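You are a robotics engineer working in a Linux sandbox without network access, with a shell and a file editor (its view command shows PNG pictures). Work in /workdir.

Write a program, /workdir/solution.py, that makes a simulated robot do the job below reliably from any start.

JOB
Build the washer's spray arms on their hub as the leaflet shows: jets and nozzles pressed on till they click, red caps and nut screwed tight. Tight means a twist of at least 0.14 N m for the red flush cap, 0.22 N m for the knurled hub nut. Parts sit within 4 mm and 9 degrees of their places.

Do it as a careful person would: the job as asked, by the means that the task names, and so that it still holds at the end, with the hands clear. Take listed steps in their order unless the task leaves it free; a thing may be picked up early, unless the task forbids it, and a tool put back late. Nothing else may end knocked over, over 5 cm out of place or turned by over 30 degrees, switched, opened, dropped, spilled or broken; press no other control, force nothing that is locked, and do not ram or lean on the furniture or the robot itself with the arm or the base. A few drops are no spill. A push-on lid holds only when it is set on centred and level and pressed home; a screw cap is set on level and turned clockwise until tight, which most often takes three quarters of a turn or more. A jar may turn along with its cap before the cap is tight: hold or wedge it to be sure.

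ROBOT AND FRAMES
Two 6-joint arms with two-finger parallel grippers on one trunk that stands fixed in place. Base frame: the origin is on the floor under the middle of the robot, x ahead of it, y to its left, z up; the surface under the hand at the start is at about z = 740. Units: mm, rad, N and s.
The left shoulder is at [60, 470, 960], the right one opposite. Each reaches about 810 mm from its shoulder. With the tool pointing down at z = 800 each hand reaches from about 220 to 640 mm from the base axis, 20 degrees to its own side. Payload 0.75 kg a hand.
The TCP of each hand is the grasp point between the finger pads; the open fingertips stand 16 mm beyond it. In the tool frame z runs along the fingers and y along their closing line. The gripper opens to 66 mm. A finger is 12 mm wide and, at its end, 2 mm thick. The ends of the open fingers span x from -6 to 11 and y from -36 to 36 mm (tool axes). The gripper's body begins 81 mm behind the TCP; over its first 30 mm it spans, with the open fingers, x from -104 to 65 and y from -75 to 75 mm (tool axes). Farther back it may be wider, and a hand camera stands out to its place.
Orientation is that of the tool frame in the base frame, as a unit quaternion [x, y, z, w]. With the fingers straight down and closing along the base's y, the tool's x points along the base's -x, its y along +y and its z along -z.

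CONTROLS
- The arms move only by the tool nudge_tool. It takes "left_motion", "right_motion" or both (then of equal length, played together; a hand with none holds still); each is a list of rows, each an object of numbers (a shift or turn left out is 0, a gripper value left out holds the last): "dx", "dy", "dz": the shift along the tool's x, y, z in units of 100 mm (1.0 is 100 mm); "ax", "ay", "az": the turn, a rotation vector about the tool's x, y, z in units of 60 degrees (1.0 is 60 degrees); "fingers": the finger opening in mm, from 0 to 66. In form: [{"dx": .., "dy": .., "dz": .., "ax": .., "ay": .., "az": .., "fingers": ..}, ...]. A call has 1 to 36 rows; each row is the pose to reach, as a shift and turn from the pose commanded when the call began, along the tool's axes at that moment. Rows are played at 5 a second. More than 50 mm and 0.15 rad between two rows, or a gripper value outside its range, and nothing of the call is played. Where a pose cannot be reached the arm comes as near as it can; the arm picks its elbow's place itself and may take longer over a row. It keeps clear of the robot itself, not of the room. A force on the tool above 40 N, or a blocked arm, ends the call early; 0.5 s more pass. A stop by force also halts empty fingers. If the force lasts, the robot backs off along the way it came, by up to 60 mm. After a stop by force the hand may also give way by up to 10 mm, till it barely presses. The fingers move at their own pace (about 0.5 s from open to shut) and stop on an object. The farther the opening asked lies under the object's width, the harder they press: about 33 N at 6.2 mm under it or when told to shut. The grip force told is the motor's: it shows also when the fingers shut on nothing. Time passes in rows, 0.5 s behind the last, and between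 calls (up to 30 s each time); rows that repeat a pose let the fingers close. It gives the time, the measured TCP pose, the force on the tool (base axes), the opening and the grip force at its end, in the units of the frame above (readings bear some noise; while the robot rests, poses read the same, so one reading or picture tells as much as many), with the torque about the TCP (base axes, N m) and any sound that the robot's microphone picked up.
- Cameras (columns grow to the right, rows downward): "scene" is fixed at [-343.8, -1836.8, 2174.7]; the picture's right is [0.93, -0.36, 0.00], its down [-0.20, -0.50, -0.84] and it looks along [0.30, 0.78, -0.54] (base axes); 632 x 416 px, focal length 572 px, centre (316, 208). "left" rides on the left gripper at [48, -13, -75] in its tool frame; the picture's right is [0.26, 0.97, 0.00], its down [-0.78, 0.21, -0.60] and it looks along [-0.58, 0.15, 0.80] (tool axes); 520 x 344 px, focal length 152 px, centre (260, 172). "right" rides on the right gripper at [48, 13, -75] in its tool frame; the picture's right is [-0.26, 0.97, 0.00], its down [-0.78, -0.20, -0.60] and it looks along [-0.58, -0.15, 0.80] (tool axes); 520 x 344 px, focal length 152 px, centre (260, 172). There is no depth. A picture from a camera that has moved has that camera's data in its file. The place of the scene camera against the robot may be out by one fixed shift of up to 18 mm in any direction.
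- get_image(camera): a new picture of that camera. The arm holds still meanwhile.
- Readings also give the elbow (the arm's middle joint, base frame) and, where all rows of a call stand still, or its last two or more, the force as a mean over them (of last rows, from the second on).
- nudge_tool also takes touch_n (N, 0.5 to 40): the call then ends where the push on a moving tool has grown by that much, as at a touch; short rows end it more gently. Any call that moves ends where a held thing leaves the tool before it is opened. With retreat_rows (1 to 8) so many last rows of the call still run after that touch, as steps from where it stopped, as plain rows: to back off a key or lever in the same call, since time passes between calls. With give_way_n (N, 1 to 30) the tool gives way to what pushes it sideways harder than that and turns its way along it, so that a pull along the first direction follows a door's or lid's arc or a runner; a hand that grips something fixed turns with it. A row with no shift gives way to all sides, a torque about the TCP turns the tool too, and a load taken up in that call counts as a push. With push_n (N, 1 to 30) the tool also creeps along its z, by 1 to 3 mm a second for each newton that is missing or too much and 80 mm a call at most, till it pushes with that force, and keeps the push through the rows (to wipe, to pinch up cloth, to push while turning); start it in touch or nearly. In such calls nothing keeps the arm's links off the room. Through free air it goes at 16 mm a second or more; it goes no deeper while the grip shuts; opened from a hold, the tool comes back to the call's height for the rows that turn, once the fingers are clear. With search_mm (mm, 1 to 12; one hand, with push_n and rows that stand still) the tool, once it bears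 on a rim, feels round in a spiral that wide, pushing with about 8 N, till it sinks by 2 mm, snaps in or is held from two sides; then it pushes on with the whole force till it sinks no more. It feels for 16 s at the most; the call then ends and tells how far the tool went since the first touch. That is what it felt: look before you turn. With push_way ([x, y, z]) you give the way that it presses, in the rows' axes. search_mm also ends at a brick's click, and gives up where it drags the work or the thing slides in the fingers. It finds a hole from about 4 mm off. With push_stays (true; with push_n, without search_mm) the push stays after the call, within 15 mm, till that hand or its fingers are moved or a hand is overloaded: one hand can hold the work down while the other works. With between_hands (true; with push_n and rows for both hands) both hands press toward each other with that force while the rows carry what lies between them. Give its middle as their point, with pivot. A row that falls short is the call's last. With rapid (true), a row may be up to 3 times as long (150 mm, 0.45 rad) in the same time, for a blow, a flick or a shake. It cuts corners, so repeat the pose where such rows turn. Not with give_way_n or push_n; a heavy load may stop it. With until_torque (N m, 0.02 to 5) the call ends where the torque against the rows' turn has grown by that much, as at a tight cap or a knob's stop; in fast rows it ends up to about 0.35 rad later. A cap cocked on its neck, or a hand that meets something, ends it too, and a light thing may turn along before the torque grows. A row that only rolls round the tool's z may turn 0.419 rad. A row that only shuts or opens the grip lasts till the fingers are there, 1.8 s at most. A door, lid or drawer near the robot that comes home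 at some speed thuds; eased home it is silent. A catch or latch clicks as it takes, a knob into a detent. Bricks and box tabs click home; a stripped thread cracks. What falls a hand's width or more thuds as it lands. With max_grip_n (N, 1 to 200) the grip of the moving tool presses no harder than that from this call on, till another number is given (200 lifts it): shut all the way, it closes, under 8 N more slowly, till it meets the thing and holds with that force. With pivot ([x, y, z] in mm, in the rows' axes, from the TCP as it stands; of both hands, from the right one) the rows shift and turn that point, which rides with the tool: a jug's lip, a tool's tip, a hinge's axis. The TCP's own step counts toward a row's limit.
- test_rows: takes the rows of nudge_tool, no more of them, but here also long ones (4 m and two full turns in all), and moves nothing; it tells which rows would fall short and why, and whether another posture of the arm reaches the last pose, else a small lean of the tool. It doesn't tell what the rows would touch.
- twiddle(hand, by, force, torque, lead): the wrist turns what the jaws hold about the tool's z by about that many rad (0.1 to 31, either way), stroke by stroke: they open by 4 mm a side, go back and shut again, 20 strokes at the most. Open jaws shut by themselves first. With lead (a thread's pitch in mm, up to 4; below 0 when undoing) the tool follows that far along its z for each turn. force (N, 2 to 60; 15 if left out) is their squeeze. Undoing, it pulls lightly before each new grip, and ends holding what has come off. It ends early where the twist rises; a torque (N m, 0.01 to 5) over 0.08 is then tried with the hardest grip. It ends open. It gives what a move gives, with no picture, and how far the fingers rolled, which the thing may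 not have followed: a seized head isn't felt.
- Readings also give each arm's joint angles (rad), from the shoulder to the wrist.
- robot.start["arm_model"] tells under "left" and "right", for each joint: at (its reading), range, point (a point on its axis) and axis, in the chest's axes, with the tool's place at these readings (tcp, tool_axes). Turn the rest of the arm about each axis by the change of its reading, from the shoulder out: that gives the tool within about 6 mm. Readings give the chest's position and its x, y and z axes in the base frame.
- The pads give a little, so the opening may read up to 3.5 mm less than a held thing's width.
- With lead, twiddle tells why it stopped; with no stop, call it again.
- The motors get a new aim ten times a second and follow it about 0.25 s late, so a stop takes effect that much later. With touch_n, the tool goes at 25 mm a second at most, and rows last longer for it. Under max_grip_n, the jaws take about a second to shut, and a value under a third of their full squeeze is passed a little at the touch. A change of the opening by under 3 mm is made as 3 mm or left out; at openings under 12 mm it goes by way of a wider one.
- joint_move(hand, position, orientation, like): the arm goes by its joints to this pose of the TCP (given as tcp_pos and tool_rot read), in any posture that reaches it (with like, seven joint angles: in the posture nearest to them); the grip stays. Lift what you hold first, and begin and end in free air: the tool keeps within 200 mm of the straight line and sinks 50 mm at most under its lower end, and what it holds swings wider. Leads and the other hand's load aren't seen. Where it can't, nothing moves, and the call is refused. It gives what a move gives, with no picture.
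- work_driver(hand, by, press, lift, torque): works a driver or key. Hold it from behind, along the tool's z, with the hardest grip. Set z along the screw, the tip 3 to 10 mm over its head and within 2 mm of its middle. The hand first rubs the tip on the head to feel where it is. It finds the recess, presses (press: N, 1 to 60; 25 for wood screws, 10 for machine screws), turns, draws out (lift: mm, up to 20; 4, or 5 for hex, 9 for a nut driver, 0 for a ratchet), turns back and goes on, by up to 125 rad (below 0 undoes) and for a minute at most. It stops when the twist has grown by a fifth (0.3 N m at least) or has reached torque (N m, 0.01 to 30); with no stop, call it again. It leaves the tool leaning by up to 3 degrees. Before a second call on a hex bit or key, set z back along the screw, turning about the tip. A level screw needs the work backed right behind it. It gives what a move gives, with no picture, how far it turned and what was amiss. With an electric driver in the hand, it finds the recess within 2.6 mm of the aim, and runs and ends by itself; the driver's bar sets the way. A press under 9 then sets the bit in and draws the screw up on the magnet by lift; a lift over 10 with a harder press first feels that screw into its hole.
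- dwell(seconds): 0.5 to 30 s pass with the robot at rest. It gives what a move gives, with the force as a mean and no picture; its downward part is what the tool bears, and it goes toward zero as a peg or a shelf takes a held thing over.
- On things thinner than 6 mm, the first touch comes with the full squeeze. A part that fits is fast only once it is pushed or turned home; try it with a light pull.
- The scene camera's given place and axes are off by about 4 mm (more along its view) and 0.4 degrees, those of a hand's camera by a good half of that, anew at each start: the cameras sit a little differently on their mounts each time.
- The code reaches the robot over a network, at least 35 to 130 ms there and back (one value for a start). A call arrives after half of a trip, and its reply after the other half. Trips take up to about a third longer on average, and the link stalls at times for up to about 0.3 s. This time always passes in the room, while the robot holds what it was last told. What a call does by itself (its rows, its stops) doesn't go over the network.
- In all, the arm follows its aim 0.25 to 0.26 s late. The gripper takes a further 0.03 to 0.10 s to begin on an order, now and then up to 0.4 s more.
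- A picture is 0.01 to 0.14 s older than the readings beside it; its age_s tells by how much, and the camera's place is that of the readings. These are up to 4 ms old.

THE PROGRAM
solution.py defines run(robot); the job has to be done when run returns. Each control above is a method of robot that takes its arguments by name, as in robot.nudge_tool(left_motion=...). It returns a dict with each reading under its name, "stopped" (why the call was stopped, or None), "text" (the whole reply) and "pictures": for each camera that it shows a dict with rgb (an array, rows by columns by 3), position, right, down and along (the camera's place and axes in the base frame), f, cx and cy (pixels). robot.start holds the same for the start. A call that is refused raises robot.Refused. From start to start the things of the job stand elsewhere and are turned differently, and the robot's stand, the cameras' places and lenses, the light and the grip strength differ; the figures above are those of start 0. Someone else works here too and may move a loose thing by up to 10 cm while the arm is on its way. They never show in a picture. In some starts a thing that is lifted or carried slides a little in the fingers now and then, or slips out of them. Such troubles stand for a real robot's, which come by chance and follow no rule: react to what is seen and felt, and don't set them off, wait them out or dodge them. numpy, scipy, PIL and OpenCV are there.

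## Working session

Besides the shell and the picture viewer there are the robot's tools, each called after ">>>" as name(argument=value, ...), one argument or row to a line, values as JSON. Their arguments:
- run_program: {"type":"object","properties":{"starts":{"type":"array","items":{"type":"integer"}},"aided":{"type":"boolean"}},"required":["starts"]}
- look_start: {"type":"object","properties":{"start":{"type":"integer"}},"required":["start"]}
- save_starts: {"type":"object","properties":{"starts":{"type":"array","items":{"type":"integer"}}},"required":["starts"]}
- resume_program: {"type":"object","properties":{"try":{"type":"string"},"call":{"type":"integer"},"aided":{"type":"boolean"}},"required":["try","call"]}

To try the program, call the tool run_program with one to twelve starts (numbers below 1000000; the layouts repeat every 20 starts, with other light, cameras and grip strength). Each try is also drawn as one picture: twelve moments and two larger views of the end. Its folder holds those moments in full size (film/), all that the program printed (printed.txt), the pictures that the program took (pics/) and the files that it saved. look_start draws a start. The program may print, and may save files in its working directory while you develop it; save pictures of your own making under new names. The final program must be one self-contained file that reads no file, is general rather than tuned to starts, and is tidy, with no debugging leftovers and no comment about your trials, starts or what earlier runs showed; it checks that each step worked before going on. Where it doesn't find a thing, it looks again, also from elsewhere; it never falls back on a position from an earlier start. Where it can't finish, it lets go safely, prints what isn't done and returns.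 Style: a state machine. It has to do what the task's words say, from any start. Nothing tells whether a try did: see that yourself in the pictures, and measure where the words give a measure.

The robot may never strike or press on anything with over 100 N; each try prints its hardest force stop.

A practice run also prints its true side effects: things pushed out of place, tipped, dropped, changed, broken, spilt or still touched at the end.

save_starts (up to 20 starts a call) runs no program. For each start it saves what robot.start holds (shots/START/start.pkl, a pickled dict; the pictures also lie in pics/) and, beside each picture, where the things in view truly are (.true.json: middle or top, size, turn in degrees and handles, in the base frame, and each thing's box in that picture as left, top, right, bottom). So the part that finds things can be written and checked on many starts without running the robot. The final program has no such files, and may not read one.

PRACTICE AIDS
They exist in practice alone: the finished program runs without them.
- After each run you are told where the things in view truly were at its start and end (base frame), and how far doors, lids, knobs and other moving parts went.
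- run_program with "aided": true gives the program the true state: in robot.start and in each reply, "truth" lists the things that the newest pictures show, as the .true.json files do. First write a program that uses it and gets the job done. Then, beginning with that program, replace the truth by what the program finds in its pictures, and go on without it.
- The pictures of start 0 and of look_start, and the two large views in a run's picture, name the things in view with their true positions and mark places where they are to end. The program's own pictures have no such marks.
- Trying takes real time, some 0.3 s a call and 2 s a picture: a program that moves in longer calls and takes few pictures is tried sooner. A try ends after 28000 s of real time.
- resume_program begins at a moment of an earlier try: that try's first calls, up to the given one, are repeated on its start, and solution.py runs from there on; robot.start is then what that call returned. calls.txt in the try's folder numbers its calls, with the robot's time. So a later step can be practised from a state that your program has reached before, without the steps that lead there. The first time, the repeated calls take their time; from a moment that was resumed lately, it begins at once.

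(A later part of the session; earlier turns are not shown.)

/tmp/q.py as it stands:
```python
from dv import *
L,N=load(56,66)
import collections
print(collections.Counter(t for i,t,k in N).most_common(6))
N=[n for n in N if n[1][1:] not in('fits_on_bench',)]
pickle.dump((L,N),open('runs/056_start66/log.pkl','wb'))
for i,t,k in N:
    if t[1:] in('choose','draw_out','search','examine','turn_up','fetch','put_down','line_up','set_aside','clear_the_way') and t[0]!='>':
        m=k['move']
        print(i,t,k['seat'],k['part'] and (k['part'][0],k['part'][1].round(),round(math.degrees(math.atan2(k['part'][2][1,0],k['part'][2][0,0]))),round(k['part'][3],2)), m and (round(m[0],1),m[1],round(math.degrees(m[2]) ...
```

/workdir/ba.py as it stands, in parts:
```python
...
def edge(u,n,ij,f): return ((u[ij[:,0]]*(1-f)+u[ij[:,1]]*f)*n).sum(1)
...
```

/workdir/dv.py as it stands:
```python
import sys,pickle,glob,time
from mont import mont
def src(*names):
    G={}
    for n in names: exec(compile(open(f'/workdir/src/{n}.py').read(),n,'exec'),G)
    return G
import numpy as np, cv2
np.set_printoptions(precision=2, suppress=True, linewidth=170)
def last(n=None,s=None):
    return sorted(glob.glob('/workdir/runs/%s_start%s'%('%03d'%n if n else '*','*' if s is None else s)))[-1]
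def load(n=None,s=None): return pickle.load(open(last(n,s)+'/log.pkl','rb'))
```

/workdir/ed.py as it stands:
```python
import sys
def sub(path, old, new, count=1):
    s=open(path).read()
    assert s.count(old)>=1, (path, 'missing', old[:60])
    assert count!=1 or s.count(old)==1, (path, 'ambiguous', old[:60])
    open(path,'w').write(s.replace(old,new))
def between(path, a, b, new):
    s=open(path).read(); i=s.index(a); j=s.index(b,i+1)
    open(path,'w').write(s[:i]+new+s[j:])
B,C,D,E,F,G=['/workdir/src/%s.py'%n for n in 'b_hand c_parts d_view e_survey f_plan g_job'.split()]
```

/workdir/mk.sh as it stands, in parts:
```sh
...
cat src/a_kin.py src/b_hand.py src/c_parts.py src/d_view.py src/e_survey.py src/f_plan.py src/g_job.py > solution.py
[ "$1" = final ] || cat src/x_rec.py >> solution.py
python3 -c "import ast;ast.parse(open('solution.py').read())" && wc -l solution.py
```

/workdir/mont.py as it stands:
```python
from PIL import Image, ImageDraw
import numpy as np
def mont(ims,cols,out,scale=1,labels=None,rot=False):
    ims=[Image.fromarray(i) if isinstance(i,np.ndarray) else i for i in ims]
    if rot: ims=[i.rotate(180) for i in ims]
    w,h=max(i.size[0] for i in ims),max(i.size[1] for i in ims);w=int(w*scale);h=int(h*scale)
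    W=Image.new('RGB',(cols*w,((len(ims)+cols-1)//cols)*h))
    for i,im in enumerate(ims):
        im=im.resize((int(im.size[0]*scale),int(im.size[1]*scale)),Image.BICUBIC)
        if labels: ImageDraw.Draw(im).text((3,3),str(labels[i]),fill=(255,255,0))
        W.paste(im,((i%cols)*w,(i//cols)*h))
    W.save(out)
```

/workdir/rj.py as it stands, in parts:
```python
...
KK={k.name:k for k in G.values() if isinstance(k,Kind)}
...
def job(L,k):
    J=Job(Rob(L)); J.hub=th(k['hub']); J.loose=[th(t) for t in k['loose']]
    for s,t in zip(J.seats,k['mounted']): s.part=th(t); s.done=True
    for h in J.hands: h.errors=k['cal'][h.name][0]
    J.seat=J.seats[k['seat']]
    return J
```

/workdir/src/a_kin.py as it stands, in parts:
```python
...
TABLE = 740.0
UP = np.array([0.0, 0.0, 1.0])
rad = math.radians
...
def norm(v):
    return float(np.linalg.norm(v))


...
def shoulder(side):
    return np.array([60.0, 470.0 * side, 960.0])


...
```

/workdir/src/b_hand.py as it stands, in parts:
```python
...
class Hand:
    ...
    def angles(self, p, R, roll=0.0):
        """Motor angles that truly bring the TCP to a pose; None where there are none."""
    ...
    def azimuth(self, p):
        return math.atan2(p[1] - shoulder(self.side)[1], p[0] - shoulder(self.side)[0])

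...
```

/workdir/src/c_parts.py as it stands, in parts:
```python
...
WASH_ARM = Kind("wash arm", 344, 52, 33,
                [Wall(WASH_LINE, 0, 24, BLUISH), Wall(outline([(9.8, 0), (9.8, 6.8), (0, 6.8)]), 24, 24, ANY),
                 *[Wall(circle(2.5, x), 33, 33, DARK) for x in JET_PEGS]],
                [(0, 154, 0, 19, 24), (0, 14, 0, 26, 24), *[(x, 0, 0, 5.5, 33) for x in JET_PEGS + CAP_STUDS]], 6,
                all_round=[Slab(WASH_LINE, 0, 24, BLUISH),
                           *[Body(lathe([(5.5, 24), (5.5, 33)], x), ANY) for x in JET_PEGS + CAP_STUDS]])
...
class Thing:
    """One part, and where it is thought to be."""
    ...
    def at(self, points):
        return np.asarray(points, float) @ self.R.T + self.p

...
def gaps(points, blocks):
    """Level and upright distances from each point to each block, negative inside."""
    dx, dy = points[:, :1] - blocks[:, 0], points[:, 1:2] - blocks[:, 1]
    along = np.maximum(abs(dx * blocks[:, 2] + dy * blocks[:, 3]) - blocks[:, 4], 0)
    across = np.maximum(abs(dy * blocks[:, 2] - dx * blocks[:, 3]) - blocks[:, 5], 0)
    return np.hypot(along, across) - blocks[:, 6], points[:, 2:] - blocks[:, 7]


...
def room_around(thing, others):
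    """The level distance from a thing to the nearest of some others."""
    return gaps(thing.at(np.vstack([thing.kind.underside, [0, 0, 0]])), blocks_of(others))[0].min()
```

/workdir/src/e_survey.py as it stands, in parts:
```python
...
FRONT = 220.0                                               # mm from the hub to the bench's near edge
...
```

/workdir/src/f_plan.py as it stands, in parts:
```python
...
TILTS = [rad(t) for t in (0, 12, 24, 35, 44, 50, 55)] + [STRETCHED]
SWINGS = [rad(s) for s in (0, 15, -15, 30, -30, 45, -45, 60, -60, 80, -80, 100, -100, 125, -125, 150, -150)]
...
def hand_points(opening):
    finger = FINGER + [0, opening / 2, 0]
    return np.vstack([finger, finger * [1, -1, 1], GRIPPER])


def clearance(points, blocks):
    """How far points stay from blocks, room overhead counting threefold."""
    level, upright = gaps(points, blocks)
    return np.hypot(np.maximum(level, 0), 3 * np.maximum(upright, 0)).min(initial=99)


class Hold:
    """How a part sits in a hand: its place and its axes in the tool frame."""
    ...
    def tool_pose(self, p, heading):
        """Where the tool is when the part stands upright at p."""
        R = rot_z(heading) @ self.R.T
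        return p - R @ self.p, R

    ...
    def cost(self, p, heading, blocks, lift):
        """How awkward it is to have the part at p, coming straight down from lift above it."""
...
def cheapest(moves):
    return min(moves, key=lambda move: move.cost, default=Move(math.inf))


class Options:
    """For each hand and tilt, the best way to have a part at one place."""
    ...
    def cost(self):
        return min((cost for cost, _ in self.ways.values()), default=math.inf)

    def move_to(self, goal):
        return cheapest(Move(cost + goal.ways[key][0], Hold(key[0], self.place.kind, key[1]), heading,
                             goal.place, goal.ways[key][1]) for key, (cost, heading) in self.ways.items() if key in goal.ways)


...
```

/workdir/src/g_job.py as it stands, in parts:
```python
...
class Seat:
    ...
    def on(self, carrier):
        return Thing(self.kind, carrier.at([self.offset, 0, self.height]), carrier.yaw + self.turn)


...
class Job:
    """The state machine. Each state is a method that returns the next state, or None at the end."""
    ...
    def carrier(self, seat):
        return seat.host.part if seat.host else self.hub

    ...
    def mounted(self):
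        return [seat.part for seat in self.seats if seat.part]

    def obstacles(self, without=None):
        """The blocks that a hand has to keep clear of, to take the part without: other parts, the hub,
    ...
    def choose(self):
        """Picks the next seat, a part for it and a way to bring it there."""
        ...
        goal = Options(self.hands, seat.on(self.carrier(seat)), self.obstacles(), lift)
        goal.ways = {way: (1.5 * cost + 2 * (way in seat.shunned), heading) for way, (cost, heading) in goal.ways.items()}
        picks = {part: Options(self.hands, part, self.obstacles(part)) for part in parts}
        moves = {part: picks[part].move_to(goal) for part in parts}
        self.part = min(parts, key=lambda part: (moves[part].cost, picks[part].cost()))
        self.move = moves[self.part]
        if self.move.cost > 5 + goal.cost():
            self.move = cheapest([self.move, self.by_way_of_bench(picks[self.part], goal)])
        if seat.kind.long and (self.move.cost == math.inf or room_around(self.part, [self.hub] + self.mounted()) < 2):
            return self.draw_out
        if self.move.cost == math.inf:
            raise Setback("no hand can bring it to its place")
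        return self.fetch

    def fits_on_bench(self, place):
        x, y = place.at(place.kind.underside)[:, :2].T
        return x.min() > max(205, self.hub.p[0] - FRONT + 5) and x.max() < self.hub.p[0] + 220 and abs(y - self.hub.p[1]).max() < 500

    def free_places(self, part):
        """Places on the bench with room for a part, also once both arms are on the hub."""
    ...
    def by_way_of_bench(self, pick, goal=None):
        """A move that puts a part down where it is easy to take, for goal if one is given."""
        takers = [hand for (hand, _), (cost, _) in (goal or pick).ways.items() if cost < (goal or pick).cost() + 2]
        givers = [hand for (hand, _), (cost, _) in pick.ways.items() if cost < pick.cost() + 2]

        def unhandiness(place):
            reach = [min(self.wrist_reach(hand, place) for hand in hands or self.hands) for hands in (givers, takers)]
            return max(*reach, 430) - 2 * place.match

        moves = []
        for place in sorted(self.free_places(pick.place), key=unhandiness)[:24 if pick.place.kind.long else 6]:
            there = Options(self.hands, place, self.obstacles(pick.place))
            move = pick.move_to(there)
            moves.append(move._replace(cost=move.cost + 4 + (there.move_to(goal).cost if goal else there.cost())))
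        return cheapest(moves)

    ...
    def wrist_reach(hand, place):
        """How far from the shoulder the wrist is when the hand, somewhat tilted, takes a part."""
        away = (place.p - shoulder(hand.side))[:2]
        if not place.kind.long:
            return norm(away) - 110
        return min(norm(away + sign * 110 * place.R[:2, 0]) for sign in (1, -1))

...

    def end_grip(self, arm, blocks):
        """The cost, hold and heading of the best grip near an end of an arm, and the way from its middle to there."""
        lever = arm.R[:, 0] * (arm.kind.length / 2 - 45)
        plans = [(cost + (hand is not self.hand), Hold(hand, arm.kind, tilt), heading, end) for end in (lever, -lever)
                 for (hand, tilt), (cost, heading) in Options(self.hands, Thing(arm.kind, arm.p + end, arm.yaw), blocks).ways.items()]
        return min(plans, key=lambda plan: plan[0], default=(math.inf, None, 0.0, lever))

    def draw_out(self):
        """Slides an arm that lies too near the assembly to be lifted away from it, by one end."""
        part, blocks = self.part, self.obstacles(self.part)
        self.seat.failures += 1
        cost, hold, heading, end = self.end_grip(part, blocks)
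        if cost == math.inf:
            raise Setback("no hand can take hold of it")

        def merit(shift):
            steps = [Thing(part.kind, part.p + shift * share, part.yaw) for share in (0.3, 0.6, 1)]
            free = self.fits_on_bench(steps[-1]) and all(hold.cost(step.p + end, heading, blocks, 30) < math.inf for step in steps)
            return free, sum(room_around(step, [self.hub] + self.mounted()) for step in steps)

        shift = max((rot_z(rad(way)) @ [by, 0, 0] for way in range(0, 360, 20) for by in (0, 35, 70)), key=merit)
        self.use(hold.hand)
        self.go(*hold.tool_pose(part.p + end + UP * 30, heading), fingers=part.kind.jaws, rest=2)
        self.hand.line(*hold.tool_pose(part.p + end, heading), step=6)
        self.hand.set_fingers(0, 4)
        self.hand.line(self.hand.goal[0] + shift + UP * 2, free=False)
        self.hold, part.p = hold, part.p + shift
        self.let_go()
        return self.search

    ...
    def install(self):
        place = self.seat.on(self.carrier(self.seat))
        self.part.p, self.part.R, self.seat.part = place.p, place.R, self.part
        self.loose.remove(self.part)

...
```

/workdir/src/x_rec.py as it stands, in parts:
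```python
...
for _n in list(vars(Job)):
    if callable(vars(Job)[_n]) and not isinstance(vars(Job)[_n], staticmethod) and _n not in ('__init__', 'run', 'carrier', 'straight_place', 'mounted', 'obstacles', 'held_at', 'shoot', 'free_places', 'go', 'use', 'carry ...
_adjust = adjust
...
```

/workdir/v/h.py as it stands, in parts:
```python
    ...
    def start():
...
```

```bash
cd /workdir && sed -i '1i import math' /tmp/q.py && PYTHONPATH=.:$PYTHONPATH python3 /tmp/q.py | head -60; cat rj.py
```

```text
[('adjust', 226), ('drive', 166), ('>pose_to_see', 40), ('<pose_to_see', 40), ('>look_from', 14), ('<look_from', 14)]
74 <choose 0 ('white ring', array([374.,  62., 740.]), 0, np.float64(0.8)) (np.float64(6.8), 'right', 24, array([520., -44., 770.])) 
83 <fetch 0 ('white ring', array([375.,  63., 739.]), 0, np.float64(0.94)) (np.float64(6.8), 'right', 24, array([520., -44., 770.])) 
88 <line_up 0 ('white ring', array([375.,  63., 739.]), 0, np.float64(0.94)) (np.float64(6.8), 'right', 24, array([520., -44., 770.])) 
99 <clear_the_way 1 ('yellow nozzle', array([ 562., -203.,  740.]), 0, np.float64(0.93)) (np.float64(4.3), 'right', 0, array([ 336., -245.,  740.])) 
99 <choose 1 ('yellow nozzle', array([ 562., -203.,  740.]), 0, np.float64(0.93)) (np.float64(4.3), 'right', 0, array([ 336., -245.,  740.])) 
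108 <fetch 1 ('yellow nozzle', array([ 562., -203.,  740.]), 0, np.float64(1.0)) (np.float64(4.3), 'right', 0, array([ 336., -245.,  740.])) 
115 <put_down 1 ('yellow nozzle', array([ 335., -246.,  740.]), 39, np.float64(1.0)) (np.float64(4.3), 'right', 0, array([ 336., -245.,  740.])) 
115 <clear_the_way 1 ('green spacer', array([538., 101., 740.]), 0, np.float64(0.97)) (np.float64(4.2), 'left', 12, array([369.,  35., 740.])) 
115 <choose 1 ('green spacer', array([538., 101., 740.]), 0, np.float64(0.97)) (np.float64(4.2), 'left', 12, array([369.,  35., 740.])) 
128 <fetch 1 ('green spacer', array([538., 102., 740.]), 0, np.float64(1.0)) (np.float64(4.2), 'left', 12, array([369.,  35., 740.])) 
135 <put_down 1 ('green spacer', array([372.,  33., 740.]), -55, np.float64(1.0)) (np.float64(4.2), 'left', 12, array([369.,  35., 740.])) 
135 <clear_the_way 1 ('hub nut', array([ 485., -180.,  740.]), 0, np.float64(0.76)) (np.float64(4.0), 'right', 0, array([ 336., -125.,  740.])) 
135 <choose 1 ('hub nut', array([ 485., -180.,  740.]), 0, np.float64(0.76)) (np.float64(4.0), 'right', 0, array([ 336., -125.,  740.])) 
145 <fetch 1 ('hub nut', array([ 485., -180.,  739.]), 0, np.float64(0.72)) (np.float64(4.0), 'right', 0, array([ 336., -125.,  740.])) 
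152 <put_down 1 ('hub nut', array([ 335., -126.,  740.]), 51, np.float64(0.72)) (np.float64(4.0), 'right', 0, array([ 336., -125.,  740.])) 
152 <clear_the_way 1 None (np.float64(4.0), 'right', 0, array([ 336., -125.,  740.])) 
152 <choose 1 ('wash arm', array([517., 202., 740.]), 0, np.float64(0.91)) (np.float64(inf), 'left', 0, array([520., -44., 779.])) 
160 <draw_out 1 ('wash arm', array([505., 271., 740.]), 0, np.float64(0.91)) (np.float64(inf), 'left', 0, array([520., -44., 779.])) 
166 <search 1 ('wash arm', array([505., 269., 740.]), 0, np.float64(0.79)) (np.float64(inf), 'left', 0, array([520., -44., 779.])) 
172 <examine 1 ('wash arm', array([505., 270., 740.]), 0, np.float64(0.79)) (np.float64(inf), 'left', 0, array([520., -44., 779.])) 
172 <clear_the_way 1 None (np.float64(inf), 'left', 0, array([520., -44., 779.])) 
172 <choose 1 ('wash arm', array([505., 270., 740.]), 0, np.float64(0.79)) (np.float64(inf), 'left', 0, array([520., -44., 779.])) 
179 <draw_out 1 ('wash arm', array([493., 339., 740.]), 0, np.float64(0.79)) (np.float64(inf), 'left', 0, array([520., -44., 779.])) 
185 <search 1 ('wash arm', array([492., 337., 740.]), 179, np.float64(0.81)) (np.float64(inf), 'left', 0, array([520., -44., 779.])) 
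191 <examine 1 ('wash arm', array([492., 338., 740.]), -1, np.float64(0.81)) (np.float64(inf), 'left', 0, array([520., -44., 779.])) 
191 <clear_the_way 1 None (np.float64(inf), 'left', 0, array([520., -44., 779.])) 
191 <choose 1 ('wash arm', array([492., 338., 740.]), -1, np.float64(0.81)) (inf, 'left', 0, array([520., -44., 779.])) 
198 <draw_out 1 ('wash arm', array([480., 407., 740.]), -1, np.float64(0.81)) (inf, 'left', 0, array([520., -44., 779.])) 
204 <search 1 ('wash arm', array([481., 405., 740.]), 178, np.float64(0.7)) (inf, 'left', 0, array([520., -44., 779.])) 
210 <examine 1 ('wash arm', array([480., 406., 740.]), -2, np.float64(0.7)) (inf, 'left', 0, array([520., -44., 779.])) 
210 <clear_the_way 1 None (inf, 'left', 0, array([520., -44., 779.])) 
210 <choose 1 ('wash arm', array([480., 406., 740.]), -2, np.float64(0.7)) (np.float64(inf), 'left', 0, array([520., -44., 779.])) 
217 <draw_out 1 ('wash arm', array([507., 429., 740.]), -2, np.float64(0.7)) (np.float64(inf), 'left', 0, array([520., -44., 779.])) 
223 <search 1 ('wash arm', array([507., 430., 740.]), 178, np.float64(0.8)) (np.float64(inf), 'left', 0, array([520., -44., 779.])) 
229 <examine 1 ('wash arm', array([508., 431., 740.]), -2, np.float64(0.8)) (np.float64(inf), 'left', 0, array([520., -44., 779.])) 
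239 <turn_up 1 ('wash arm', array([508., 430., 740.]), -2, np.float64(0.8)) (np.float64(-8.0), 'left', 0, array([332., 275., 740.])) 
247 <put_down 1 ('wash arm', array([334., 274., 740.]), -90, np.float64(0.8)) (np.float64(-8.0), 'left', 0, array([332., 275., 740.])) 
253 <examine 1 ('wash arm', array([333., 281., 740.]), -89, np.float64(0.8)) (np.float64(-8.0), 'left', 0, array([332., 275., 740.])) 
253 <clear_the_way 1 None (np.float64(-8.0), 'left', 0, array([332., 275., 740.])) 
253 <choose 1 ('wash arm', array([333., 281., 740.]), -89, np.float64(0.8)) (np.float64(inf), 'left', 0, array([520., -44., 779.])) 
260 <draw_out 1 ('wash arm', array([333., 281., 740.]), -89, np.float64(0.8)) (np.float64(inf), 'left', 0, array([520., -44., 779.])) 
266 <search 1 ('wash arm', array([329., 281., 740.]), 92, np.float64(0.94)) (np.float64(inf), 'left', 0, array([520., -44., 779.])) 
266 <clear_the_way 1 None (np.float64(inf), 'left', 0, array([520., -44., 779.])) 
# rebuild a Job from a log: job(run,start,call)
from dv import *
G=src('a_kin','b_hand','c_parts','d_view','e_survey','f_plan','g_job'); globals().update({k:v for k,v in G.items() if not k.startswith('__')})
class Rob:
    def __init__(s,L): s.start=L[0][2]
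KK={k.name:k for k in G.values() if isinstance(k,Kind)}
def th(t):
    x=Thing(KK[t[0]],t[1]); x.R=t[2].copy(); return x
def job(L,k):
    J=Job(Rob(L)); J.hub=th(k['hub']); J.loose=[th(t) for t in k['loose']]
    for s,t in zip(J.seats,k['mounted']): s.part=th(t); s.done=True
    for h in J.hands: h.errors=k['cal'][h.name][0]
    J.seat=J.seats[k['seat']]
    return J
```

```bash
cd /workdir && cat > /tmp/q.py <<'EOF'
from rj import *
L,N=load(56,66)
k=[k for i,t,k in N if t=='<choose' and i==152][0]
J=job(L,k); seat=J.seat
print(J.hub.p,J.hub.yaw)
for h in J.hands: print(h.name,np.round(h.errors,3))
place=seat.on(J.hub); lift=max(seat.entry+20-seat.height,30); blocks=J.obstacles()
goal=Options(J.hands,place,blocks,lift)
for (h,t),(c,hd) in goal.ways.items(): print(h.name,round(math.degrees(t)),round(c,1),round(math.degrees(hd)))
for h in J.hands:
  for t in TILTS:
    for heading in (place.yaw,place.yaw+math.pi):
        hold=Hold(h,WASH_ARM,t); tcp,R=hold.tool_pose(place.p,heading); low=h.angles(tcp,R); high=low if low is None else h.angles(tcp+UP*lift,R,low[3])
        if low is None: continue
        print(h.name,round(math.degrees(t)),round(math.degrees(heading)),np.round(low,2),None if high is None else np.round(high,2),round(hold.room,1),round(clearance(hand_points(66)@R.T+tcp,blocks),1))
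part=[t for t in J.loose if t.kind is WASH_ARM][0]
pk=Options(J.hands,part,J.obstacles(part))
for (h,t),(c,hd) in pk.ways.items(): print('pick',h.name,round(math.degrees(t)),round(c,1),round(math.degrees(hd)))
EOF
PYTHONPATH=.:$PYTHONPATH python3 /tmp/q.py
```

```text
[519.87 -43.9  740.  ] 0.007840689758246101
left [-0.01  0.01 -0.   -0.01  0.02 -0.03 -0.   -0.   -0.01 -0.01 -1.76  2.23  1.14 -0.   -0.   -0.   -0.    0.  ]
right [-0.01  0.   -0.    0.06 -0.01  0.09 -0.   -0.    0.    0.   -0.62 -1.2  -0.82  0.    0.   -0.    0.    0.  ]
left 0 inf -48
left 12 inf -48
left 24 inf -48
left 35 inf -48
left 44 inf -48
left 50 inf -48
left 55 inf -48
left 52 inf -48
right 0 inf 43
right 12 inf 43
right 24 inf 43
right 35 1.4 90
right 44 6.2 90
right 50 inf 43
right 55 inf 43
right 52 inf 43
left 44 270 [ 0.69  1.18  0.62  0.74  0.91 -1.19] [ 0.69  1.07  0.53  0.66  1.08 -1.03] 5.7 22.2
left 50 270 [ 0.67  1.15  0.75  0.93  0.84 -1.37] [ 0.67  1.    0.71  0.82  0.96 -1.19] 0.0 22.2
left 55 270 [ 0.65  1.14  0.82  1.09  0.81 -1.53] [ 0.65  0.98  0.81  0.97  0.9  -1.34] 0.0 22.2
left 52 270 [ 0.66  1.13  0.81  1.    0.82 -1.45] [ 0.66  0.98  0.78  0.89  0.93 -1.27] 0.0 22.3
right 24 90 [ 0.65  1.02  0.83  0.32  1.09 -1.17] [ 0.65  0.93  0.68  0.29  1.31 -1.08] 95.9 22.3
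right 35 90 [ 0.6   0.96  1.02  0.59  0.93 -1.42] [ 0.6   0.83  0.94  0.51  1.1  -1.28] 48.1 22.2
right 44 90 [ 0.56  0.94  1.13  0.85  0.87 -1.66] [ 0.56  0.79  1.08  0.73  1.   -1.48] 5.7 22.2
right 50 90 [ 0.54  0.95  1.18  1.03  0.86 -1.83] [ 0.54  0.78  1.15  0.9   0.96 -1.63] 0.0 22.2
right 55 90 [ 0.52  0.96  1.21  1.17  0.88 -1.97] [ 0.52  0.78  1.2   1.04  0.96 -1.75] 0.0 22.2
right 52 90 [ 0.52  0.94  1.21  1.09  0.87 -1.9 ] [ 0.52  0.77  1.19  0.96  0.96 -1.69] 0.0 22.3
pick left 0 0.2 0
pick left 12 0.3 0
pick left 24 0.7 0
pick left 35 1.6 0
pick left 44 11.7 0
pick left 50 inf -30
pick left 55 inf -30
pick left 52 inf -30
```

```bash
cd /workdir && cat > /tmp/e1.py <<'EOF'
from ed import *
sub(G, '''        x, y = place.at(place.kind.underside)[:, :2].T
        return x.min() > max(205, self.hub.p[0] - FRONT + 5) and x.max() < self.hub.p[0] + 220 and abs(y - self.hub.p[1]).max() < 500
''', '''        """Whether a part lies safely there; only the end of an arm may stand out over the bench's near edge."""
        x, y = (place.at(place.kind.underside) - self.hub.p)[:, :2].T
        return x.mean() > 30 - FRONT and x.min() + self.hub.p[0] > 205 and x.max() < 220 and abs(y).max() < 500
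''')
sub('src/x_rec.py', "'report', 'measure')", "'report', 'measure', 'fits_on_bench')")
EOF
PYTHONPATH=.:$PYTHONPATH python3 /tmp/e1.py; cat > /tmp/q.py <<'EOF'
from rj import *
import time,glob,re
def study(run,s):
    L,N=load(run,s)
    for si in (1,9):
        ks=[k for i,t,k in N if t=='<choose' and k['seat']==si and k['part'] and k['part'][0].endswith('arm')]
        if not ks: continue
        k=ks[0]; J=job(L,k); seat=J.seat
        part=[t for t in J.loose if t.kind is seat.kind][0]
        goal=Options(J.hands,seat.on(J.hub),J.obstacles(),max(seat.entry+20-seat.height,30)); goal.ways={w:(1.5*c,h) for w,(c,h) in goal.ways.items()}
        pick=Options(J.hands,part,J.obstacles(part)); d=pick.move_to(goal).cost
        if d<=5+goal.cost(): print(s,seat.kind.name,'direct',round(d,1)); continue
        t0=time.time(); m=J.by_way_of_bench(pick,goal); t1=time.time()-t0
        places=J.free_places(part); ok=[]
        for place in places[::3]:
            there=Options(J.hands,place,J.obstacles(part)); c=pick.move_to(there).cost+there.move_to(goal).cost
            if c<math.inf: ok.append((round(c,1),(place.p-J.hub.p)[:2].round().tolist(),round(math.degrees(place.yaw))))
        print(s,seat.kind.name,'direct',round(d,1),'via',round(m.cost,1),m.place and ((m.place.p-J.hub.p).round(),round(math.degrees(m.place.yaw))),'%.0fs'%t1,len(places),'places; feasible of a third',len(ok),sorted(ok)[:3],flush=True)
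for a in sys.argv[1:]: study(*map(int,a.split(':')))
EOF
ls -d runs/04[35]_* runs/056_* | tr '\n' ' '; PYTHONPATH=.:$PYTHONPATH timeout 500 python3 /tmp/q.py 56:66
```

```text
runs/043_start44 runs/043_start45 runs/043_start46 runs/043_start47 runs/043_start48 runs/043_start49 runs/043_start50 runs/043_start51 runs/043_start52 runs/043_start53 runs/043_start54 runs/043_start59 runs/045_start55 runs/045_start56 runs/045_start57 runs/045_start58 runs/045_start60 runs/045_start61 runs/045_start62 runs/045_start63 runs/045_start64 runs/045_start67 runs/045_start70 runs/045_start74 runs/056_start65 runs/056_start66 runs/056_start68 runs/056_start69 runs/056_start71 runs/056_start72 runs/056_start73 runs/056_start75 runs/056_start76 runs/056_start77 runs/056_start78 runs/056_start79 66 wash arm direct inf via 7.8 (array([-187.,  199.,   -0.]), 75) 1s 89 places; feasible of a third 2 [(np.float64(4.8), [-151.0, 159.0], 45), (np.float64(16.4), [-187.0, 239.0], 75)]
```

```bash
cd /workdir && A=$(ls -d runs/04[35]_* runs/056_* | sed 's/runs\/0\([0-9]*\)_start/\1:/' | tr '\n' ' '); set -- $A; (PYTHONPATH=.:$PYTHONPATH OMP_NUM_THREADS=1 timeout 550 python3 /tmp/q.py ${@:1:18} > /tmp/o1 2>&1 &  PYTHONPATH=.:$PYTHONPATH OMP_NUM_THREADS=1 timeout 550 python3 /tmp/q.py ${@:19} > /tmp/o2 2>&1; wait); cat /tmp/o1 /tmp/o2 | sed 's/np.float64//g; s/array//g' | grep -v "direct [0-9.]*$" | cut -c1-220; cat /tmp/o1 /tmp/o2 | grep "direct [0-9.]*$" | awk '{printf "%s:%s:%s ", $1,$2,$5}'
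```

```text
45 rinse arm direct 8.6 via 5.4 (([  61., -240.,    0.]), 15) 1s 486 places; feasible of a third 77 [((1.4), [26.0, -240.0], 15), ((1.4), [61.0, -240.0], 15), ((1.5), [26.0, -280.0], 30)]
46 wash arm direct inf via 8.6 (([-116.,   79.,   -0.]), 15) 1s 84 places; feasible of a third 5 [((4.6), [-116.0, 79.0], 15), ((7.0), [-185.0, -41.0], 75), ((10.2), [-150.0, -41.0], 75)]
47 rinse arm direct inf via 9.3 (([-115.,   -1.,    0.]), 75) 1s 469 places; feasible of a third 7 [((5.3), [-115.0, -1.0], 75), ((5.8), [-115.0, 39.0], 75), ((6.1), [-150.0, -1.0], 45)]
48 wash arm direct 20.1 via 9.8 (([ 24., 280.,  -0.]), 15) 1s 96 places; feasible of a third 16 [((5.8), [24.0, 280.0], 15), ((6.0), [59.0, 360.0], 135), ((6.1), [59.0, 320.0], 30)]
50 wash arm direct inf via 5.9 (([-185.,  240.,   -0.]), 105) 1s 160 places; feasible of a third 20 [((1.9), [-185.0, 240.0], 105), ((2.3), [-150.0, 200.0], 60), ((2.4), [-150.0, 240.0], 120)]
52 wash arm direct 20.3 via 5.8 (([-113.,  122.,    0.]), 75) 1s 152 places; feasible of a third 46 [((2.5), [-113.0, 162.0], 75), ((5.5), [-78.0, 161.0], 60), ((14.8), [-76.0, 281.0], 150)]
53 wash arm direct inf via 6.1 (([-114.,  121.,   -0.]), 60) 1s 189 places; feasible of a third 15 [((2.6), [-149.0, 201.0], 105), ((2.6), [-114.0, 81.0], 45), ((2.8), [-114.0, 201.0], 75)]
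59 rinse arm direct inf via 11.3 (([-116.,   79.,    0.]), 60) 1s 438 places; feasible of a third 35 [((6.0), [-43.0, -280.0], 30), ((6.0), [28.0, -360.0], 15), ((6.1), [63.0, -400.0], 15)]
57 rinse arm direct inf via 7.1 (([-115.,  -40.,    0.]), 90) 1s 588 places; feasible of a third 15 [((3.1), [-115.0, 40.0], 90), ((3.2), [-150.0, -121.0], 75), ((3.2), [-115.0, -40.0], 75)]
58 rinse arm direct inf via 7.1 (([-185.,  -80.,    0.]), 90) 1s 698 places; feasible of a third 36 [((3.1), [-185.0, -80.0], 90), ((3.1), [-185.0, -40.0], 90), ((3.2), [-185.0, -120.0], 105)]
60 rinse arm direct inf via 10.7 (([-185.,  -80.,    0.]), 90) 1s 520 places; feasible of a third 10 [((6.7), [-185.0, -40.0], 90), ((7.4), [-185.0, -200.0], 105), ((7.9), [-184.0, -240.0], 105)]
67 rinse arm direct inf via 9.3 (([-115.,   -1.,    0.]), 75) 1s 470 places; feasible of a third 8 [((5.3), [-115.0, -1.0], 90), ((6.0), [-115.0, 39.0], 90), ((6.1), [-150.0, -1.0], 45)]
70 wash arm direct inf via 5.9 (([-185.,  240.,   -0.]), 105) 1s 159 places; feasible of a third 22 [((1.9), [-185.0, 240.0], 105), ((2.0), [-150.0, 200.0], 105), ((2.8), [-115.0, 200.0], 45)]
66 wash arm direct inf via 7.8 (([-187.,  199.,   -0.]), 75) 1s 89 places; feasible of a third 2 [((4.8), [-151.0, 159.0], 45), ((16.4), [-187.0, 239.0], 75)]
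68 wash arm direct 20.1 via 9.9 (([-11., 240.,  -0.]), 15) 1s 99 places; feasible of a third 16 [((5.8), [24.0, 280.0], 0), ((5.9), [59.0, 320.0], 30), ((5.9), [59.0, 360.0], 135)]
72 wash arm direct 20.3 via 5.8 (([-113.,  122.,    0.]), 75) 1s 127 places; feasible of a third 37 [((8.0), [-78.0, 161.0], 30), ((14.9), [-77.0, 241.0], 135), ((15.1), [-40.0, 361.0], 135)]
73 wash arm direct inf via 6.1 (([-114.,  121.,   -0.]), 60) 1s 190 places; feasible of a third 14 [((2.6), [-114.0, 121.0], 45), ((2.7), [-79.0, 121.0], 45), ((3.0), [-79.0, 161.0], 60)]
77 rinse arm direct inf via 7.1 (([-115.,  -40.,    0.]), 90) 1s 585 places; feasible of a third 14 [((3.1), [-115.0, -40.0], 75), ((3.1), [-115.0, 40.0], 90), ((3.6), [-115.0, -120.0], 90)]
78 rinse arm direct inf via 7.2 (([-185.,  -80.,    0.]), 90) 1s 740 places; feasible of a third 36 [((3.2), [-185.0, -80.0], 90), ((3.2), [-185.0, -40.0], 90), ((3.2), [-150.0, -80.0], 90)]
79 rinse arm direct inf via 5.6 (([-115.,  -41.,    0.]), 90) 1s 440 places; feasible of a third 34 [((1.6), [-115.0, -41.0], 90), ((5.2), [28.0, -400.0], 15), ((5.4), [-8.0, -320.0], 45)]
44:wash:2.5 44:rinse:4.1 45:wash:5.0 46:rinse:4.2 47:wash:1.0 48:rinse:1.8 49:wash:2.5 49:rinse:4.7 51:wash:2.8 51:rinse:4.7 52:rinse:1.5 53:rinse:1.6 54:wash:2.6 54:rinse:6.6 59:wash:0.9 55:wash:7.0 55:rinse:6.9 56:wash:2.4 56:rinse:4.7 57:wash:1.4 58:wash:4.7 60:wash:1.1 61:wash:0.9 62:wash:5.3 62:rinse:2.5 63:wash:2.6 63:rinse:5.0 64:wash:2.4 64:rinse:4.1 67:wash:1.0 70:rinse:0.4 74:wash:2.7 74:rinse:6.4 65:wash:4.9 65:rinse:1.3 68:rinse:1.9 69:wash:2.5 69:rinse:4.7 71:wash:3.0 71:rinse:4.7 72:rinse:1.4 73:rinse:1.6 75:wash:6.8 75:rinse:6.8 76:wash:2.4 76:rinse:4.9 77:wash:1.4 78:wash:4.8 79:wash:0.8 
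```

```bash
cd /workdir && cat > /tmp/e1.py <<'EOF'
from ed import *
sub(G, '''        if seat.kind.long and (self.move.cost == math.inf or room_around(self.part, [self.hub] + self.mounted()) < 2):
            return self.draw_out
''', '''        if self.move.cost == math.inf and self.make_room(goal):
            seat.failures += 1
            return self.fetch
        if seat.kind.long and (self.move.cost == math.inf or room_around(self.part, [self.hub] + self.mounted()) < 2):
            return self.draw_out
''')
sub(G, '''        for place in sorted(self.free_places(pick.place), key=unhandiness)[:24 if pick.place.kind.long else 6]:
            there =''', '''        for place in sorted(self.free_places(pick.place), key=unhandiness)[:120] if givers and takers else []:
            if len(moves) >= (24 if place.kind.long else 6) and cheapest(moves).cost < math.inf:
                break
            there =''')
sub(G, '''for hand in hands or self.hands) for hands in (givers, takers)]''', '''for hand in hands) for hands in (givers, takers)]''')
sub(G, '''    def end_grip(self, arm, blocks):''', '''    def imagined(self, loose):
        """The job as it would stand with other things on the bench."""
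        job = copy.copy(self)
        job.loose = loose
        return job

    def make_room(self, goal):
        """Plans to move a small part that hems in the chosen one, or lies where that has to change hands."""
        wanted = self.part
        small = [part for part in self.loose if part is not wanted and not part.kind.long]
        cleared = self.imagined([part for part in self.loose if part not in small])
        pick = Options(self.hands, wanted, cleared.obstacles(wanted))
        ideal = cheapest([pick.move_to(goal), cleared.by_way_of_bench(pick, goal)])
        if ideal.cost == math.inf:
            return False
        spot = ideal.place if ideal.hold.cost(wanted.p, ideal.pick_heading, self.obstacles(wanted), 30) < math.inf else wanted
        for part in sorted(small, key=lambda part: room_around(part, [spot]) + 0.2 * norm(part.p - spot.p))[:3]:
            move = self.imagined(self.loose + [spot]).by_way_of_bench(Options(self.hands, part, self.obstacles(part)))
            if move.cost < math.inf:
                self.part, self.move = part, move
                return True
        return False

    def end_grip(self, arm, blocks):''')
sub(G, '''        """Slides an arm that lies too near the assembly to be lifted away from it, by one end."""''',
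 '''        """Slides an arm that cannot be lifted where it lies by one end: away from the assembly, past the loose parts."""''')
sub(G, '''            return free, sum(room_around(step, [self.hub] + self.mounted()) for step in steps)
''', '''            return free, sum(min(room_around(step, [self.hub] + self.mounted()), 50) + 2 * min(room_around(step, others), 5)
                             - 0.1 * abs(self.wrist_reach(hold.hand, step) - 330) for step in steps)
''')
sub(G, '''        part, blocks = self.part, self.obstacles(self.part)
        self.seat.failures += 1
        cost, hold, heading, end''', '''        part, blocks = self.part, self.obstacles(self.part)
        others = [thing for thing in self.loose if thing is not part]
        self.seat.failures += 1
        cost, hold, heading, end''')
EOF
PYTHONPATH=.:$PYTHONPATH python3 /tmp/e1.py; cat > /tmp/q.py <<'EOF'
# planning-only simulation with disturbed layouts: does choose() always lead to the seat?
from rj import *
import time
def play(J,log):
    seat=J.seat
    for n in range(25):
        try: st=J.choose()
        except Setback as e: log.append('!'+str(e)); return False
        if st.__name__!='fetch': log.append(st.__name__); return False
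        m=J.move
        if m.place.p[2]>TABLE+5: log.append('seat(%.0f)'%m.cost); return True
        log.append('%s>%d,%d%s'%(J.part.kind.name.split()[-1 if not J.part.kind.long else 0],*(m.place.p-J.hub.p)[:2],'*'*seat.failures)); J.part.p,J.part.R=m.place.p.copy(),m.place.R.copy()
    return False
run,s,si,count=map(int,sys.argv[1:5]); L,N=load(run,s); rng=np.random.default_rng(s)
k=[k for i,t,k in N if t=='>choose' and len(k['mounted'])==si][0]
for trial in range(count):
    J=job(L,k); log=[]
    for _ in range(3 if trial else 0):
        for tries in range(50):
            part=J.loose[rng.integers(len(J.loose))]; a=rng.uniform(0,6.28); new=Thing(part.kind,part.p+rng.uniform(30,100)*np.array([np.cos(a),np.sin(a),0]),part.yaw+rng.normal()*.2)
            if new.p[0]>J.hub.p[0]-195 and new.p[0]<J.hub.p[0]+200 and abs(new.p[1]-J.hub.p[1])<480 and room_around(new,[t for t in J.loose+[J.hub]+J.mounted() if t is not part])>3 and (not part.kind.long or min(room_around(t,[new]) for t in J.loose if t is not part)>3):
                part.p,part.R=new.p,new.R; break
    t0=time.time(); ok=play(J,log); print(s,si,trial,ok,' '.join(log),'%.0fs'%(time.time()-t0),flush=True)
EOF
export PYTHONPATH=.:$PYTHONPATH OMP_NUM_THREADS=1; (timeout 400 python3 /tmp/q.py 56 66 1 16 > /tmp/o1 2>&1 & timeout 400 python3 /tmp/q.py 43 46 1 16 > /tmp/o2 2>&1; wait); cat /tmp/o1 /tmp/o2
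```

```text
66 1 0 True nozzle>-183,-201 spacer>-150,78 nut>-184,-81 wash>-186,198 seat(3) 4s
66 1 1 True nozzle>-183,-201 spacer>-150,78 wash>-186,198 seat(3) 4s
66 1 2 True nozzle>-183,-201 nut>-184,-81 wash>-186,158 seat(3) 4s
66 1 3 True spacer>-150,78 nut>-183,-201 wash>-186,198 seat(3) 4s
66 1 4 True nozzle>-183,-201 spacer>-150,78 nut>-184,-81 wash>-186,198 seat(3) 5s
66 1 5 True jet>-183,-201 nozzle>-184,-81 spacer>-150,78 nut>-147,-321 wash>-186,198 seat(3) 5s
66 1 6 True nozzle>-183,-201 spacer>-13,399 nut>-184,-81 wash>-186,158 seat(3) 5s
66 1 7 True spacer>-150,78 nut>-184,-81 wash>-186,198 seat(3) 4s
66 1 8 True nozzle>-183,-201 spacer>-150,78 ring>-184,-81 nut>-147,-321 wash>-186,198 seat(3) 6s
66 1 9 True nozzle>-183,-201 spacer>-150,78 nut>-184,-81 wash>-186,198 seat(3) 5s
66 1 10 True nozzle>-183,-201 spacer>-150,118 nut>-184,-81 wash>-186,198 seat(3) 5s
66 1 11 True nozzle>-183,-201 nozzle>-184,-81 spacer>-150,78 wash>-186,198 seat(3) 4s
66 1 12 True nozzle>-183,-201 spacer>-150,118 nut>-184,-81 wash>-186,198 seat(3) 4s
66 1 13 True nozzle>-183,-201 nozzle>-184,-81 spacer>-185,78 nut>-147,-321 wash>-186,158 seat(3) 6s
66 1 14 True nozzle>-183,-201 spacer>-150,118 nut>-184,-81 wash>-45,119 seat(3) 4s
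66 1 15 True nozzle>-183,-201 spacer>-150,78 nut>-184,-81 wash>-186,198 seat(3) 4s
46 1 0 True nozzle>-182,-321 spacer>-186,158 nut>-183,-241 wash>-115,79 seat(3) 4s
46 1 1 True nozzle>-182,-321 spacer>-186,158 nut>-183,-241 wash>-115,79 seat(3) 5s
46 1 2 True nozzle>-182,-321 spacer>57,400 nut>-183,-241 wash>-185,118 seat(3) 5s
46 1 3 True nozzle>-182,-321 nut>-183,-241 wash>-186,158 seat(3) 4s
46 1 4 True nozzle>-182,-321 spacer>-150,118 nut>-183,-241 wash>-184,-1 seat(4) 5s
46 1 5 True nozzle>-183,-201 spacer>-186,158 nut>-182,-321 wash>-115,79 seat(3) 5s
46 1 6 True nozzle>-182,-321 nozzle>-184,-81 spacer>-186,158 nut>-148,-241 wash>-80,119 seat(3) 5s
46 1 7 True nozzle>-182,-321 spacer>-186,158 nut>-183,-241 wash>-184,-41 seat(4) 5s
46 1 8 True nozzle>-182,-321 spacer>-185,78 nut>-113,-280 wash>-186,158 seat(3) 4s
46 1 9 True nozzle>-182,-321 spacer>-186,158 nut>-183,-241 wash>-115,79 seat(3) 5s
46 1 10 True nozzle>-183,-201 spacer>-186,158 nut>-182,-321 wash>-115,79 seat(3) 4s
46 1 11 True nozzle>-182,-321 spacer>-150,78 nut>-148,-241 wash>-186,158 seat(3) 4s
46 1 12 True nozzle>-182,-321 nozzle>-184,-81 spacer>-186,158 nut>-148,-241 wash>-115,79 seat(3) 5s
46 1 13 True nozzle>-182,-321 spacer>-186,158 nut>-183,-241 wash>-115,79 seat(3) 5s
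46 1 14 True nozzle>-182,-321 spacer>-80,119 wash>-185,118 seat(3) 4s
46 1 15 True nozzle>-182,-321 spacer>-186,158 nut>-183,-241 wash>-115,79 seat(3) 5s
```

```bash
cd /workdir && cat > plansim.py <<'EOF'
# dev: planning-only simulation of the whole job with disturbed layouts
from rj import *
import time
def disturb(J,rng,part):
    for tries in range(50):
        a=rng.uniform(0,6.28); new=Thing(part.kind,part.p+rng.uniform(30,100)*np.array([np.cos(a),np.sin(a),0]),part.yaw+rng.normal()*.25)
        d=new.p-J.hub.p; others=[t for t in J.loose+[J.hub]+J.mounted() if t is not part]
        if -195<d[0]<260 and abs(d[1])<490 and room_around(new,others)>3 and min(room_around(t,[new]) for t in others)>3 and min(norm((new.p-shoulder(s))[:2]) for s in(1,-1))<730:
            part.p,part.R=new.p,new.R; return
def play(J,rng,log,rate):
    seen=set()
    for n in range(80):
        J.reviewed=True
        if all(s.done for s in J.seats): return True
        try: st=J.choose()
        except Setback as e: log.append('!%s %s at %s'%(J.seat.kind.name,e,(J.part.p-J.hub.p).round())); return False
        if st.__name__!='fetch': log.append('%s %s %s'%(st.__name__,(J.part.p-J.hub.p).round(),round(math.degrees(J.part.yaw)))); return False
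        if J.part not in seen and rng.random()<(rate*2 if J.part.kind.long else rate):
            seen.add(J.part); disturb(J,rng,J.part); continue
        m=J.move
        if m.place.p[2]>TABLE+5:
            if m.cost>25: log.append('%s(%.0f)'%(J.part.kind.name,m.cost))
            J.install(); J.seat.done=True
        else:
            if J.seat.failures: log.append('%s>%d,%d*'%(J.part.kind.name,*(m.place.p-J.hub.p)[:2]))
            J.part.p,J.part.R=m.place.p.copy(),m.place.R.copy()
    return False
if 'tight' in sys.argv:
    sys.argv.remove('tight'); old=Job.fits_on_bench
    Job.fits_on_bench=lambda J,pl: old(J,pl) and pl.at(pl.kind.underside)[:,0].min()>J.hub.p[0]-215
rate=float(sys.argv[1])
for a in sys.argv[2:]:
    run,s=map(int,a.split(':')); L,N=load(run,s); k=[k for i,t,k in N if t=='>choose'][0]; del N
    J=job(L,k); log=[]; t0=time.time(); ok=play(J,np.random.default_rng(s+int(rate*1000)),log,rate); print(s,ok,' '.join(log),'%.0fs'%(time.time()-t0),flush=True)
EOF
export OMP_NUM_THREADS=1; python3 plansim.py tight 0 56:66; A=$(ls -d runs/04[35]_* runs/056_* | sed 's/runs\/0\([0-9]*\)_start/\1:/' | tr '\n' ' '); set -- $A; (timeout 520 python3 plansim.py 0.4 ${@:1:18} > /tmp/o1 2>&1 & timeout 520 python3 plansim.py 0.4 ${@:19} > /tmp/o2 2>&1; wait); cat /tmp/o1 /tmp/o2
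```

```text
66 True green spacer>-187,358* wash arm>-150,118* 13s
44 True  12s
45 True  12s
46 True  14s
47 True  12s
48 True  14s
49 True  12s
50 True  15s
51 True  9s
52 True  17s
53 True  17s
54 True  15s
59 True  15s
55 True  14s
56 True  13s
57 True  12s
58 False !yellow nozzle no hand can bring it to its place at [  70. -114.   -0.] 12s
60 True  10s
61 False !yellow nozzle no hand can bring it to its place at [-193.    6.    0.] 14s
62 True  14s
63 True  12s
64 True  10s
67 True  13s
70 True  14s
74 True  14s
65 True  11s
66 True  16s
68 False !green spacer no hand can bring it to its place at [ 59. 100.  -0.] 12s
69 False !blue jet no hand can bring it to its place at [74. 14. -0.] 5s
71 True  11s
72 False draw_out [  14. -201.   -0.] 178 14s
73 True blue jet>-184,121* wash arm>-114,120* 20s
75 True  15s
76 True  10s
77 True  14s
78 True  11s
79 True  16s
```

```bash
cd /workdir && cat > /tmp/q.py <<'EOF'
from dv import *
import glob,re,math
for d in sorted(glob.glob('runs/04[35]_*')+glob.glob('runs/056_*')):
    run,s=map(int,re.findall(r'\d+',d)); L,N=load(run,s); out=[]; picks=0
    for n,(i,t,k) in enumerate(N):
        if t=='>fetch': start=k; picks+=1
        if t=='!fetch' or t=='<fetch' and k['hold'] is None:
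            nxt=[kk for ii,tt,kk in N[n:] if tt=='<search' or tt=='<fetch'][0]
            if nxt['part'] is None: continue
            dd=(nxt['part'][1]-start['part'][1])[:2]
            out.append('pick %d t=%.0f seat %d %s by %.0f to %s %s'%(picks,[x[2]['time_s'] for x in L[:i+1] if isinstance(x[2],dict) and 'time_s' in x[2]][-1],k['seat'],start['part'][0],np.linalg.norm(dd),(nxt['part'][1]-k['hub'][1])[:2].round(),k.get('error','')[9:40]))
    if out: print(s,' | '.join(out),flush=True)
EOF
PYTHONPATH=.:$PYTHONPATH python3 /tmp/q.py
```

```text
44 pick 3 t=273 seat 1 hub nut by 95 to [ 96. 135.] the hub nut is not where it was
45 pick 6 t=419 seat 4 blue jet by 89 to [-75. 213.] the blue jet is not where it wa
46 pick 1 t=175 seat 0 white ring by 95 to [-128.   13.] the white ring is not where it 
48 pick 17 t=1243 seat 9 rinse arm by 11 to [ 133. -214.] stopped in row 3 (right hand): 
49 pick 3 t=258 seat 1 yellow nozzle by 82 to [  26. -193.] the yellow nozzle is not where 
50 pick 14 t=1342 seat 8 green spacer by 69 to [172. 187.] the green spacer is not where i
54 pick 5 t=322 seat 2 blue jet by 60 to [ 39. 315.] the blue jet is not where it wa
57 pick 2 t=214 seat 1 yellow nozzle by 69 to [  -8. -123.] the yellow nozzle is not where 
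60 pick 8 t=674 seat 7 red cap by 75 to [-95. 429.] the red cap is not where it was
62 pick 7 t=423 seat 2 blue jet by 79 to [-144. -148.] the blue jet is not where it wa
67 pick 8 t=446 seat 6 red cap by 77 to [-21. 434.] the red cap is not where it was
70 pick 6 t=365 seat 3 blue jet by 60 to [-59. 436.] the blue jet is not where it wa
74 pick 9 t=504 seat 5 blue jet by 95 to [-13. 187.] the blue jet is not where it wa
68 pick 15 t=1127 seat 8 green spacer by 59 to [125. 159.] the green spacer is not where i
69 pick 2 t=220 seat 1 yellow nozzle by 69 to [74. 85.] the yellow nozzle is not where 
75 pick 23 t=1687 seat 14 yellow nozzle by 74 to [  62. -193.] the yellow nozzle is not where 
78 pick 4 t=321 seat 3 blue jet by 95 to [256. 315.] the fingers shut to 0 mm')
```

```bash
cd /workdir && cat > /tmp/q.py <<'EOF'
from rj import *
def setup(run,s,nseat):
    L,N=load(run,s); k=[k for i,t,k in N if t=='>choose'][0]; J=job(L,k); J.loose=[]
    for seat in J.seats[:nseat]: seat.part=seat.on(J.carrier(seat)); seat.done=True
    return J
def feasible(J,part,tilts,swings):
    blocks=J.obstacles(part); blocks=blocks[gaps(part.p[None],blocks)[0][0]<260]
    for h in J.hands:
        for t in tilts:
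            hold=Hold(h,part.kind,t)
            for sw in swings:
                if hold.cost(part.p,h.azimuth(part.p)+sw,blocks,30)<math.inf: return True
    return False
run,s,nseat=map(int,sys.argv[1:4]); kind=KK[sys.argv[4]]
J=setup(run,s,nseat); print('hub',J.hub.p)
fine=np.radians(np.arange(-180,180,8)); more=TILTS+[rad(t) for t in (-12,-24,-35,6,18,30,40)]
for x in range(200,-201,-20):
    row=''
    for y in range(240,-241,-20):
        p=Thing(kind,J.hub.p+[x,y,0])
        row+='# ' if room_around(p,[J.hub]+J.mounted())<0 else '. ' if feasible(J,p,TILTS,SWINGS) else 'f ' if feasible(J,p,more,fine) else 'X '
    print('%5d'%x,row,flush=True)
EOF
export PYTHONPATH=.:$PYTHONPATH OMP_NUM_THREADS=1; (python3 /tmp/q.py 45 58 13 "yellow nozzle" > /tmp/o1 & python3 /tmp/q.py 56 69 5 "blue jet" > /tmp/o2; wait); paste /tmp/o1 /tmp/o2
```

```text
hub [517.9  49.1 740. ]	hub [465.64   2.56 740.  ]
  200 . . . . . . . . . X X X X X X X X X X X X . . . . 	  200 . . . . . . . . . . f X X X X . . . . . . . . . . 
  180 . . . . . . . . . . X X X X X X X X X . . . . . . 	  180 . . . . . . . . . . . f X X . . . . . . . . . . . 
  160 . . . . . . . . . . . X X X X X X X . . . . . . . 	  160 . . . . . . . . . . . . . . . . . . . . . . . . . 
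  140 . . . . . . . . . . . X # X X X . . . . . . . . . 	  140 . . . . . . . . . . . . . . . . . . . . . . . . . 
  120 . . . . . . . . . . f X # X X X X f . . . . . . . 	  120 . . . . . . . . . . . . . . . . . . . . . . . . . 
  100 . . . . . . . . . . f X # X X X X f . . . . . . . 	  100 . . . . . . . . . . . . . . . . . . . . . . . . . 
   80 . . . . . . . . . f f X # X X X X X . . . . . . . 	   80 . . . . . . . . . . f X X X X . . . . . . . . . . 
   60 . . . . . . . f X X X X # X X X X X X . . . . . . 	   60 . . . . . . . . f f X X X X X X f . . . . . . . . 
   40 . . . . . X X X X X X X # X X X X X X X f . . . . 	   40 . . . . . f X X X X X X X X X X X X X f . . . . . 
   20 . . . . # # # # # # # # # # # # # # # # # . . . . 	   20 . . . . # # # # # # # # # # # # # # # # # . . . . 
    0 . . . # # # # # # # # # # # # # # # # # # # . . . 	    0 . . . # # # # # # # # # # # # # # # # # # # . . . 
  -20 . . . . # # # # # # # # # # # # # # # # # . . . . 	  -20 . . . . # # # # # # # # # # # # # # # # # . . . . 
  -40 . . . . . . . . . X X X # X X X . . . . . . . . . 	  -40 . . . . . . . . . X X X X X X X . . . . . . . . . 
  -60 . . . . . . . . . . X X # X X . . . . . . . . . . 	  -60 . . . . . . . . . . . . . . . . . . . . . . . . . 
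  -80 . . . . . . . . . . . X # X . . . . . . . . . . . 	  -80 . . . . . . . . . . . . . . . . . . . . . . . . . 
 -100 . . . . . . . . . . . f # . . . . . . . . . . . . 	 -100 . . . . . . . . . . . . . . . . . . . . . . . . . 
 -120 . . . . . . . . . . . . # . . . . . . . . . . . . 	 -120 . . . . . . . . . . . . . . . . . . . . . . . . . 
 -140 . . . . . . . . . . . . # . . . . . . . . . . . . 	 -140 . . . . . . . . . . . . . . . . . . . . . . . . . 
 -160 . . . . . . . . . . . . . . . . . . . . . . . . . 	 -160 . . . . . . . . . . . . . . . . . . . . . . . . . 
 -180 . . . . . . . . . . . . . . . . . . . . . . . . . 	 -180 . . . . . . . . . . . . . . . . . . . . . . . . . 
 -200 . . . . . . . . . . . . . . . . . . . . . . . . . 	 -200 . . . . . . . . . . . . . . . . . . . . . . . . . 
```

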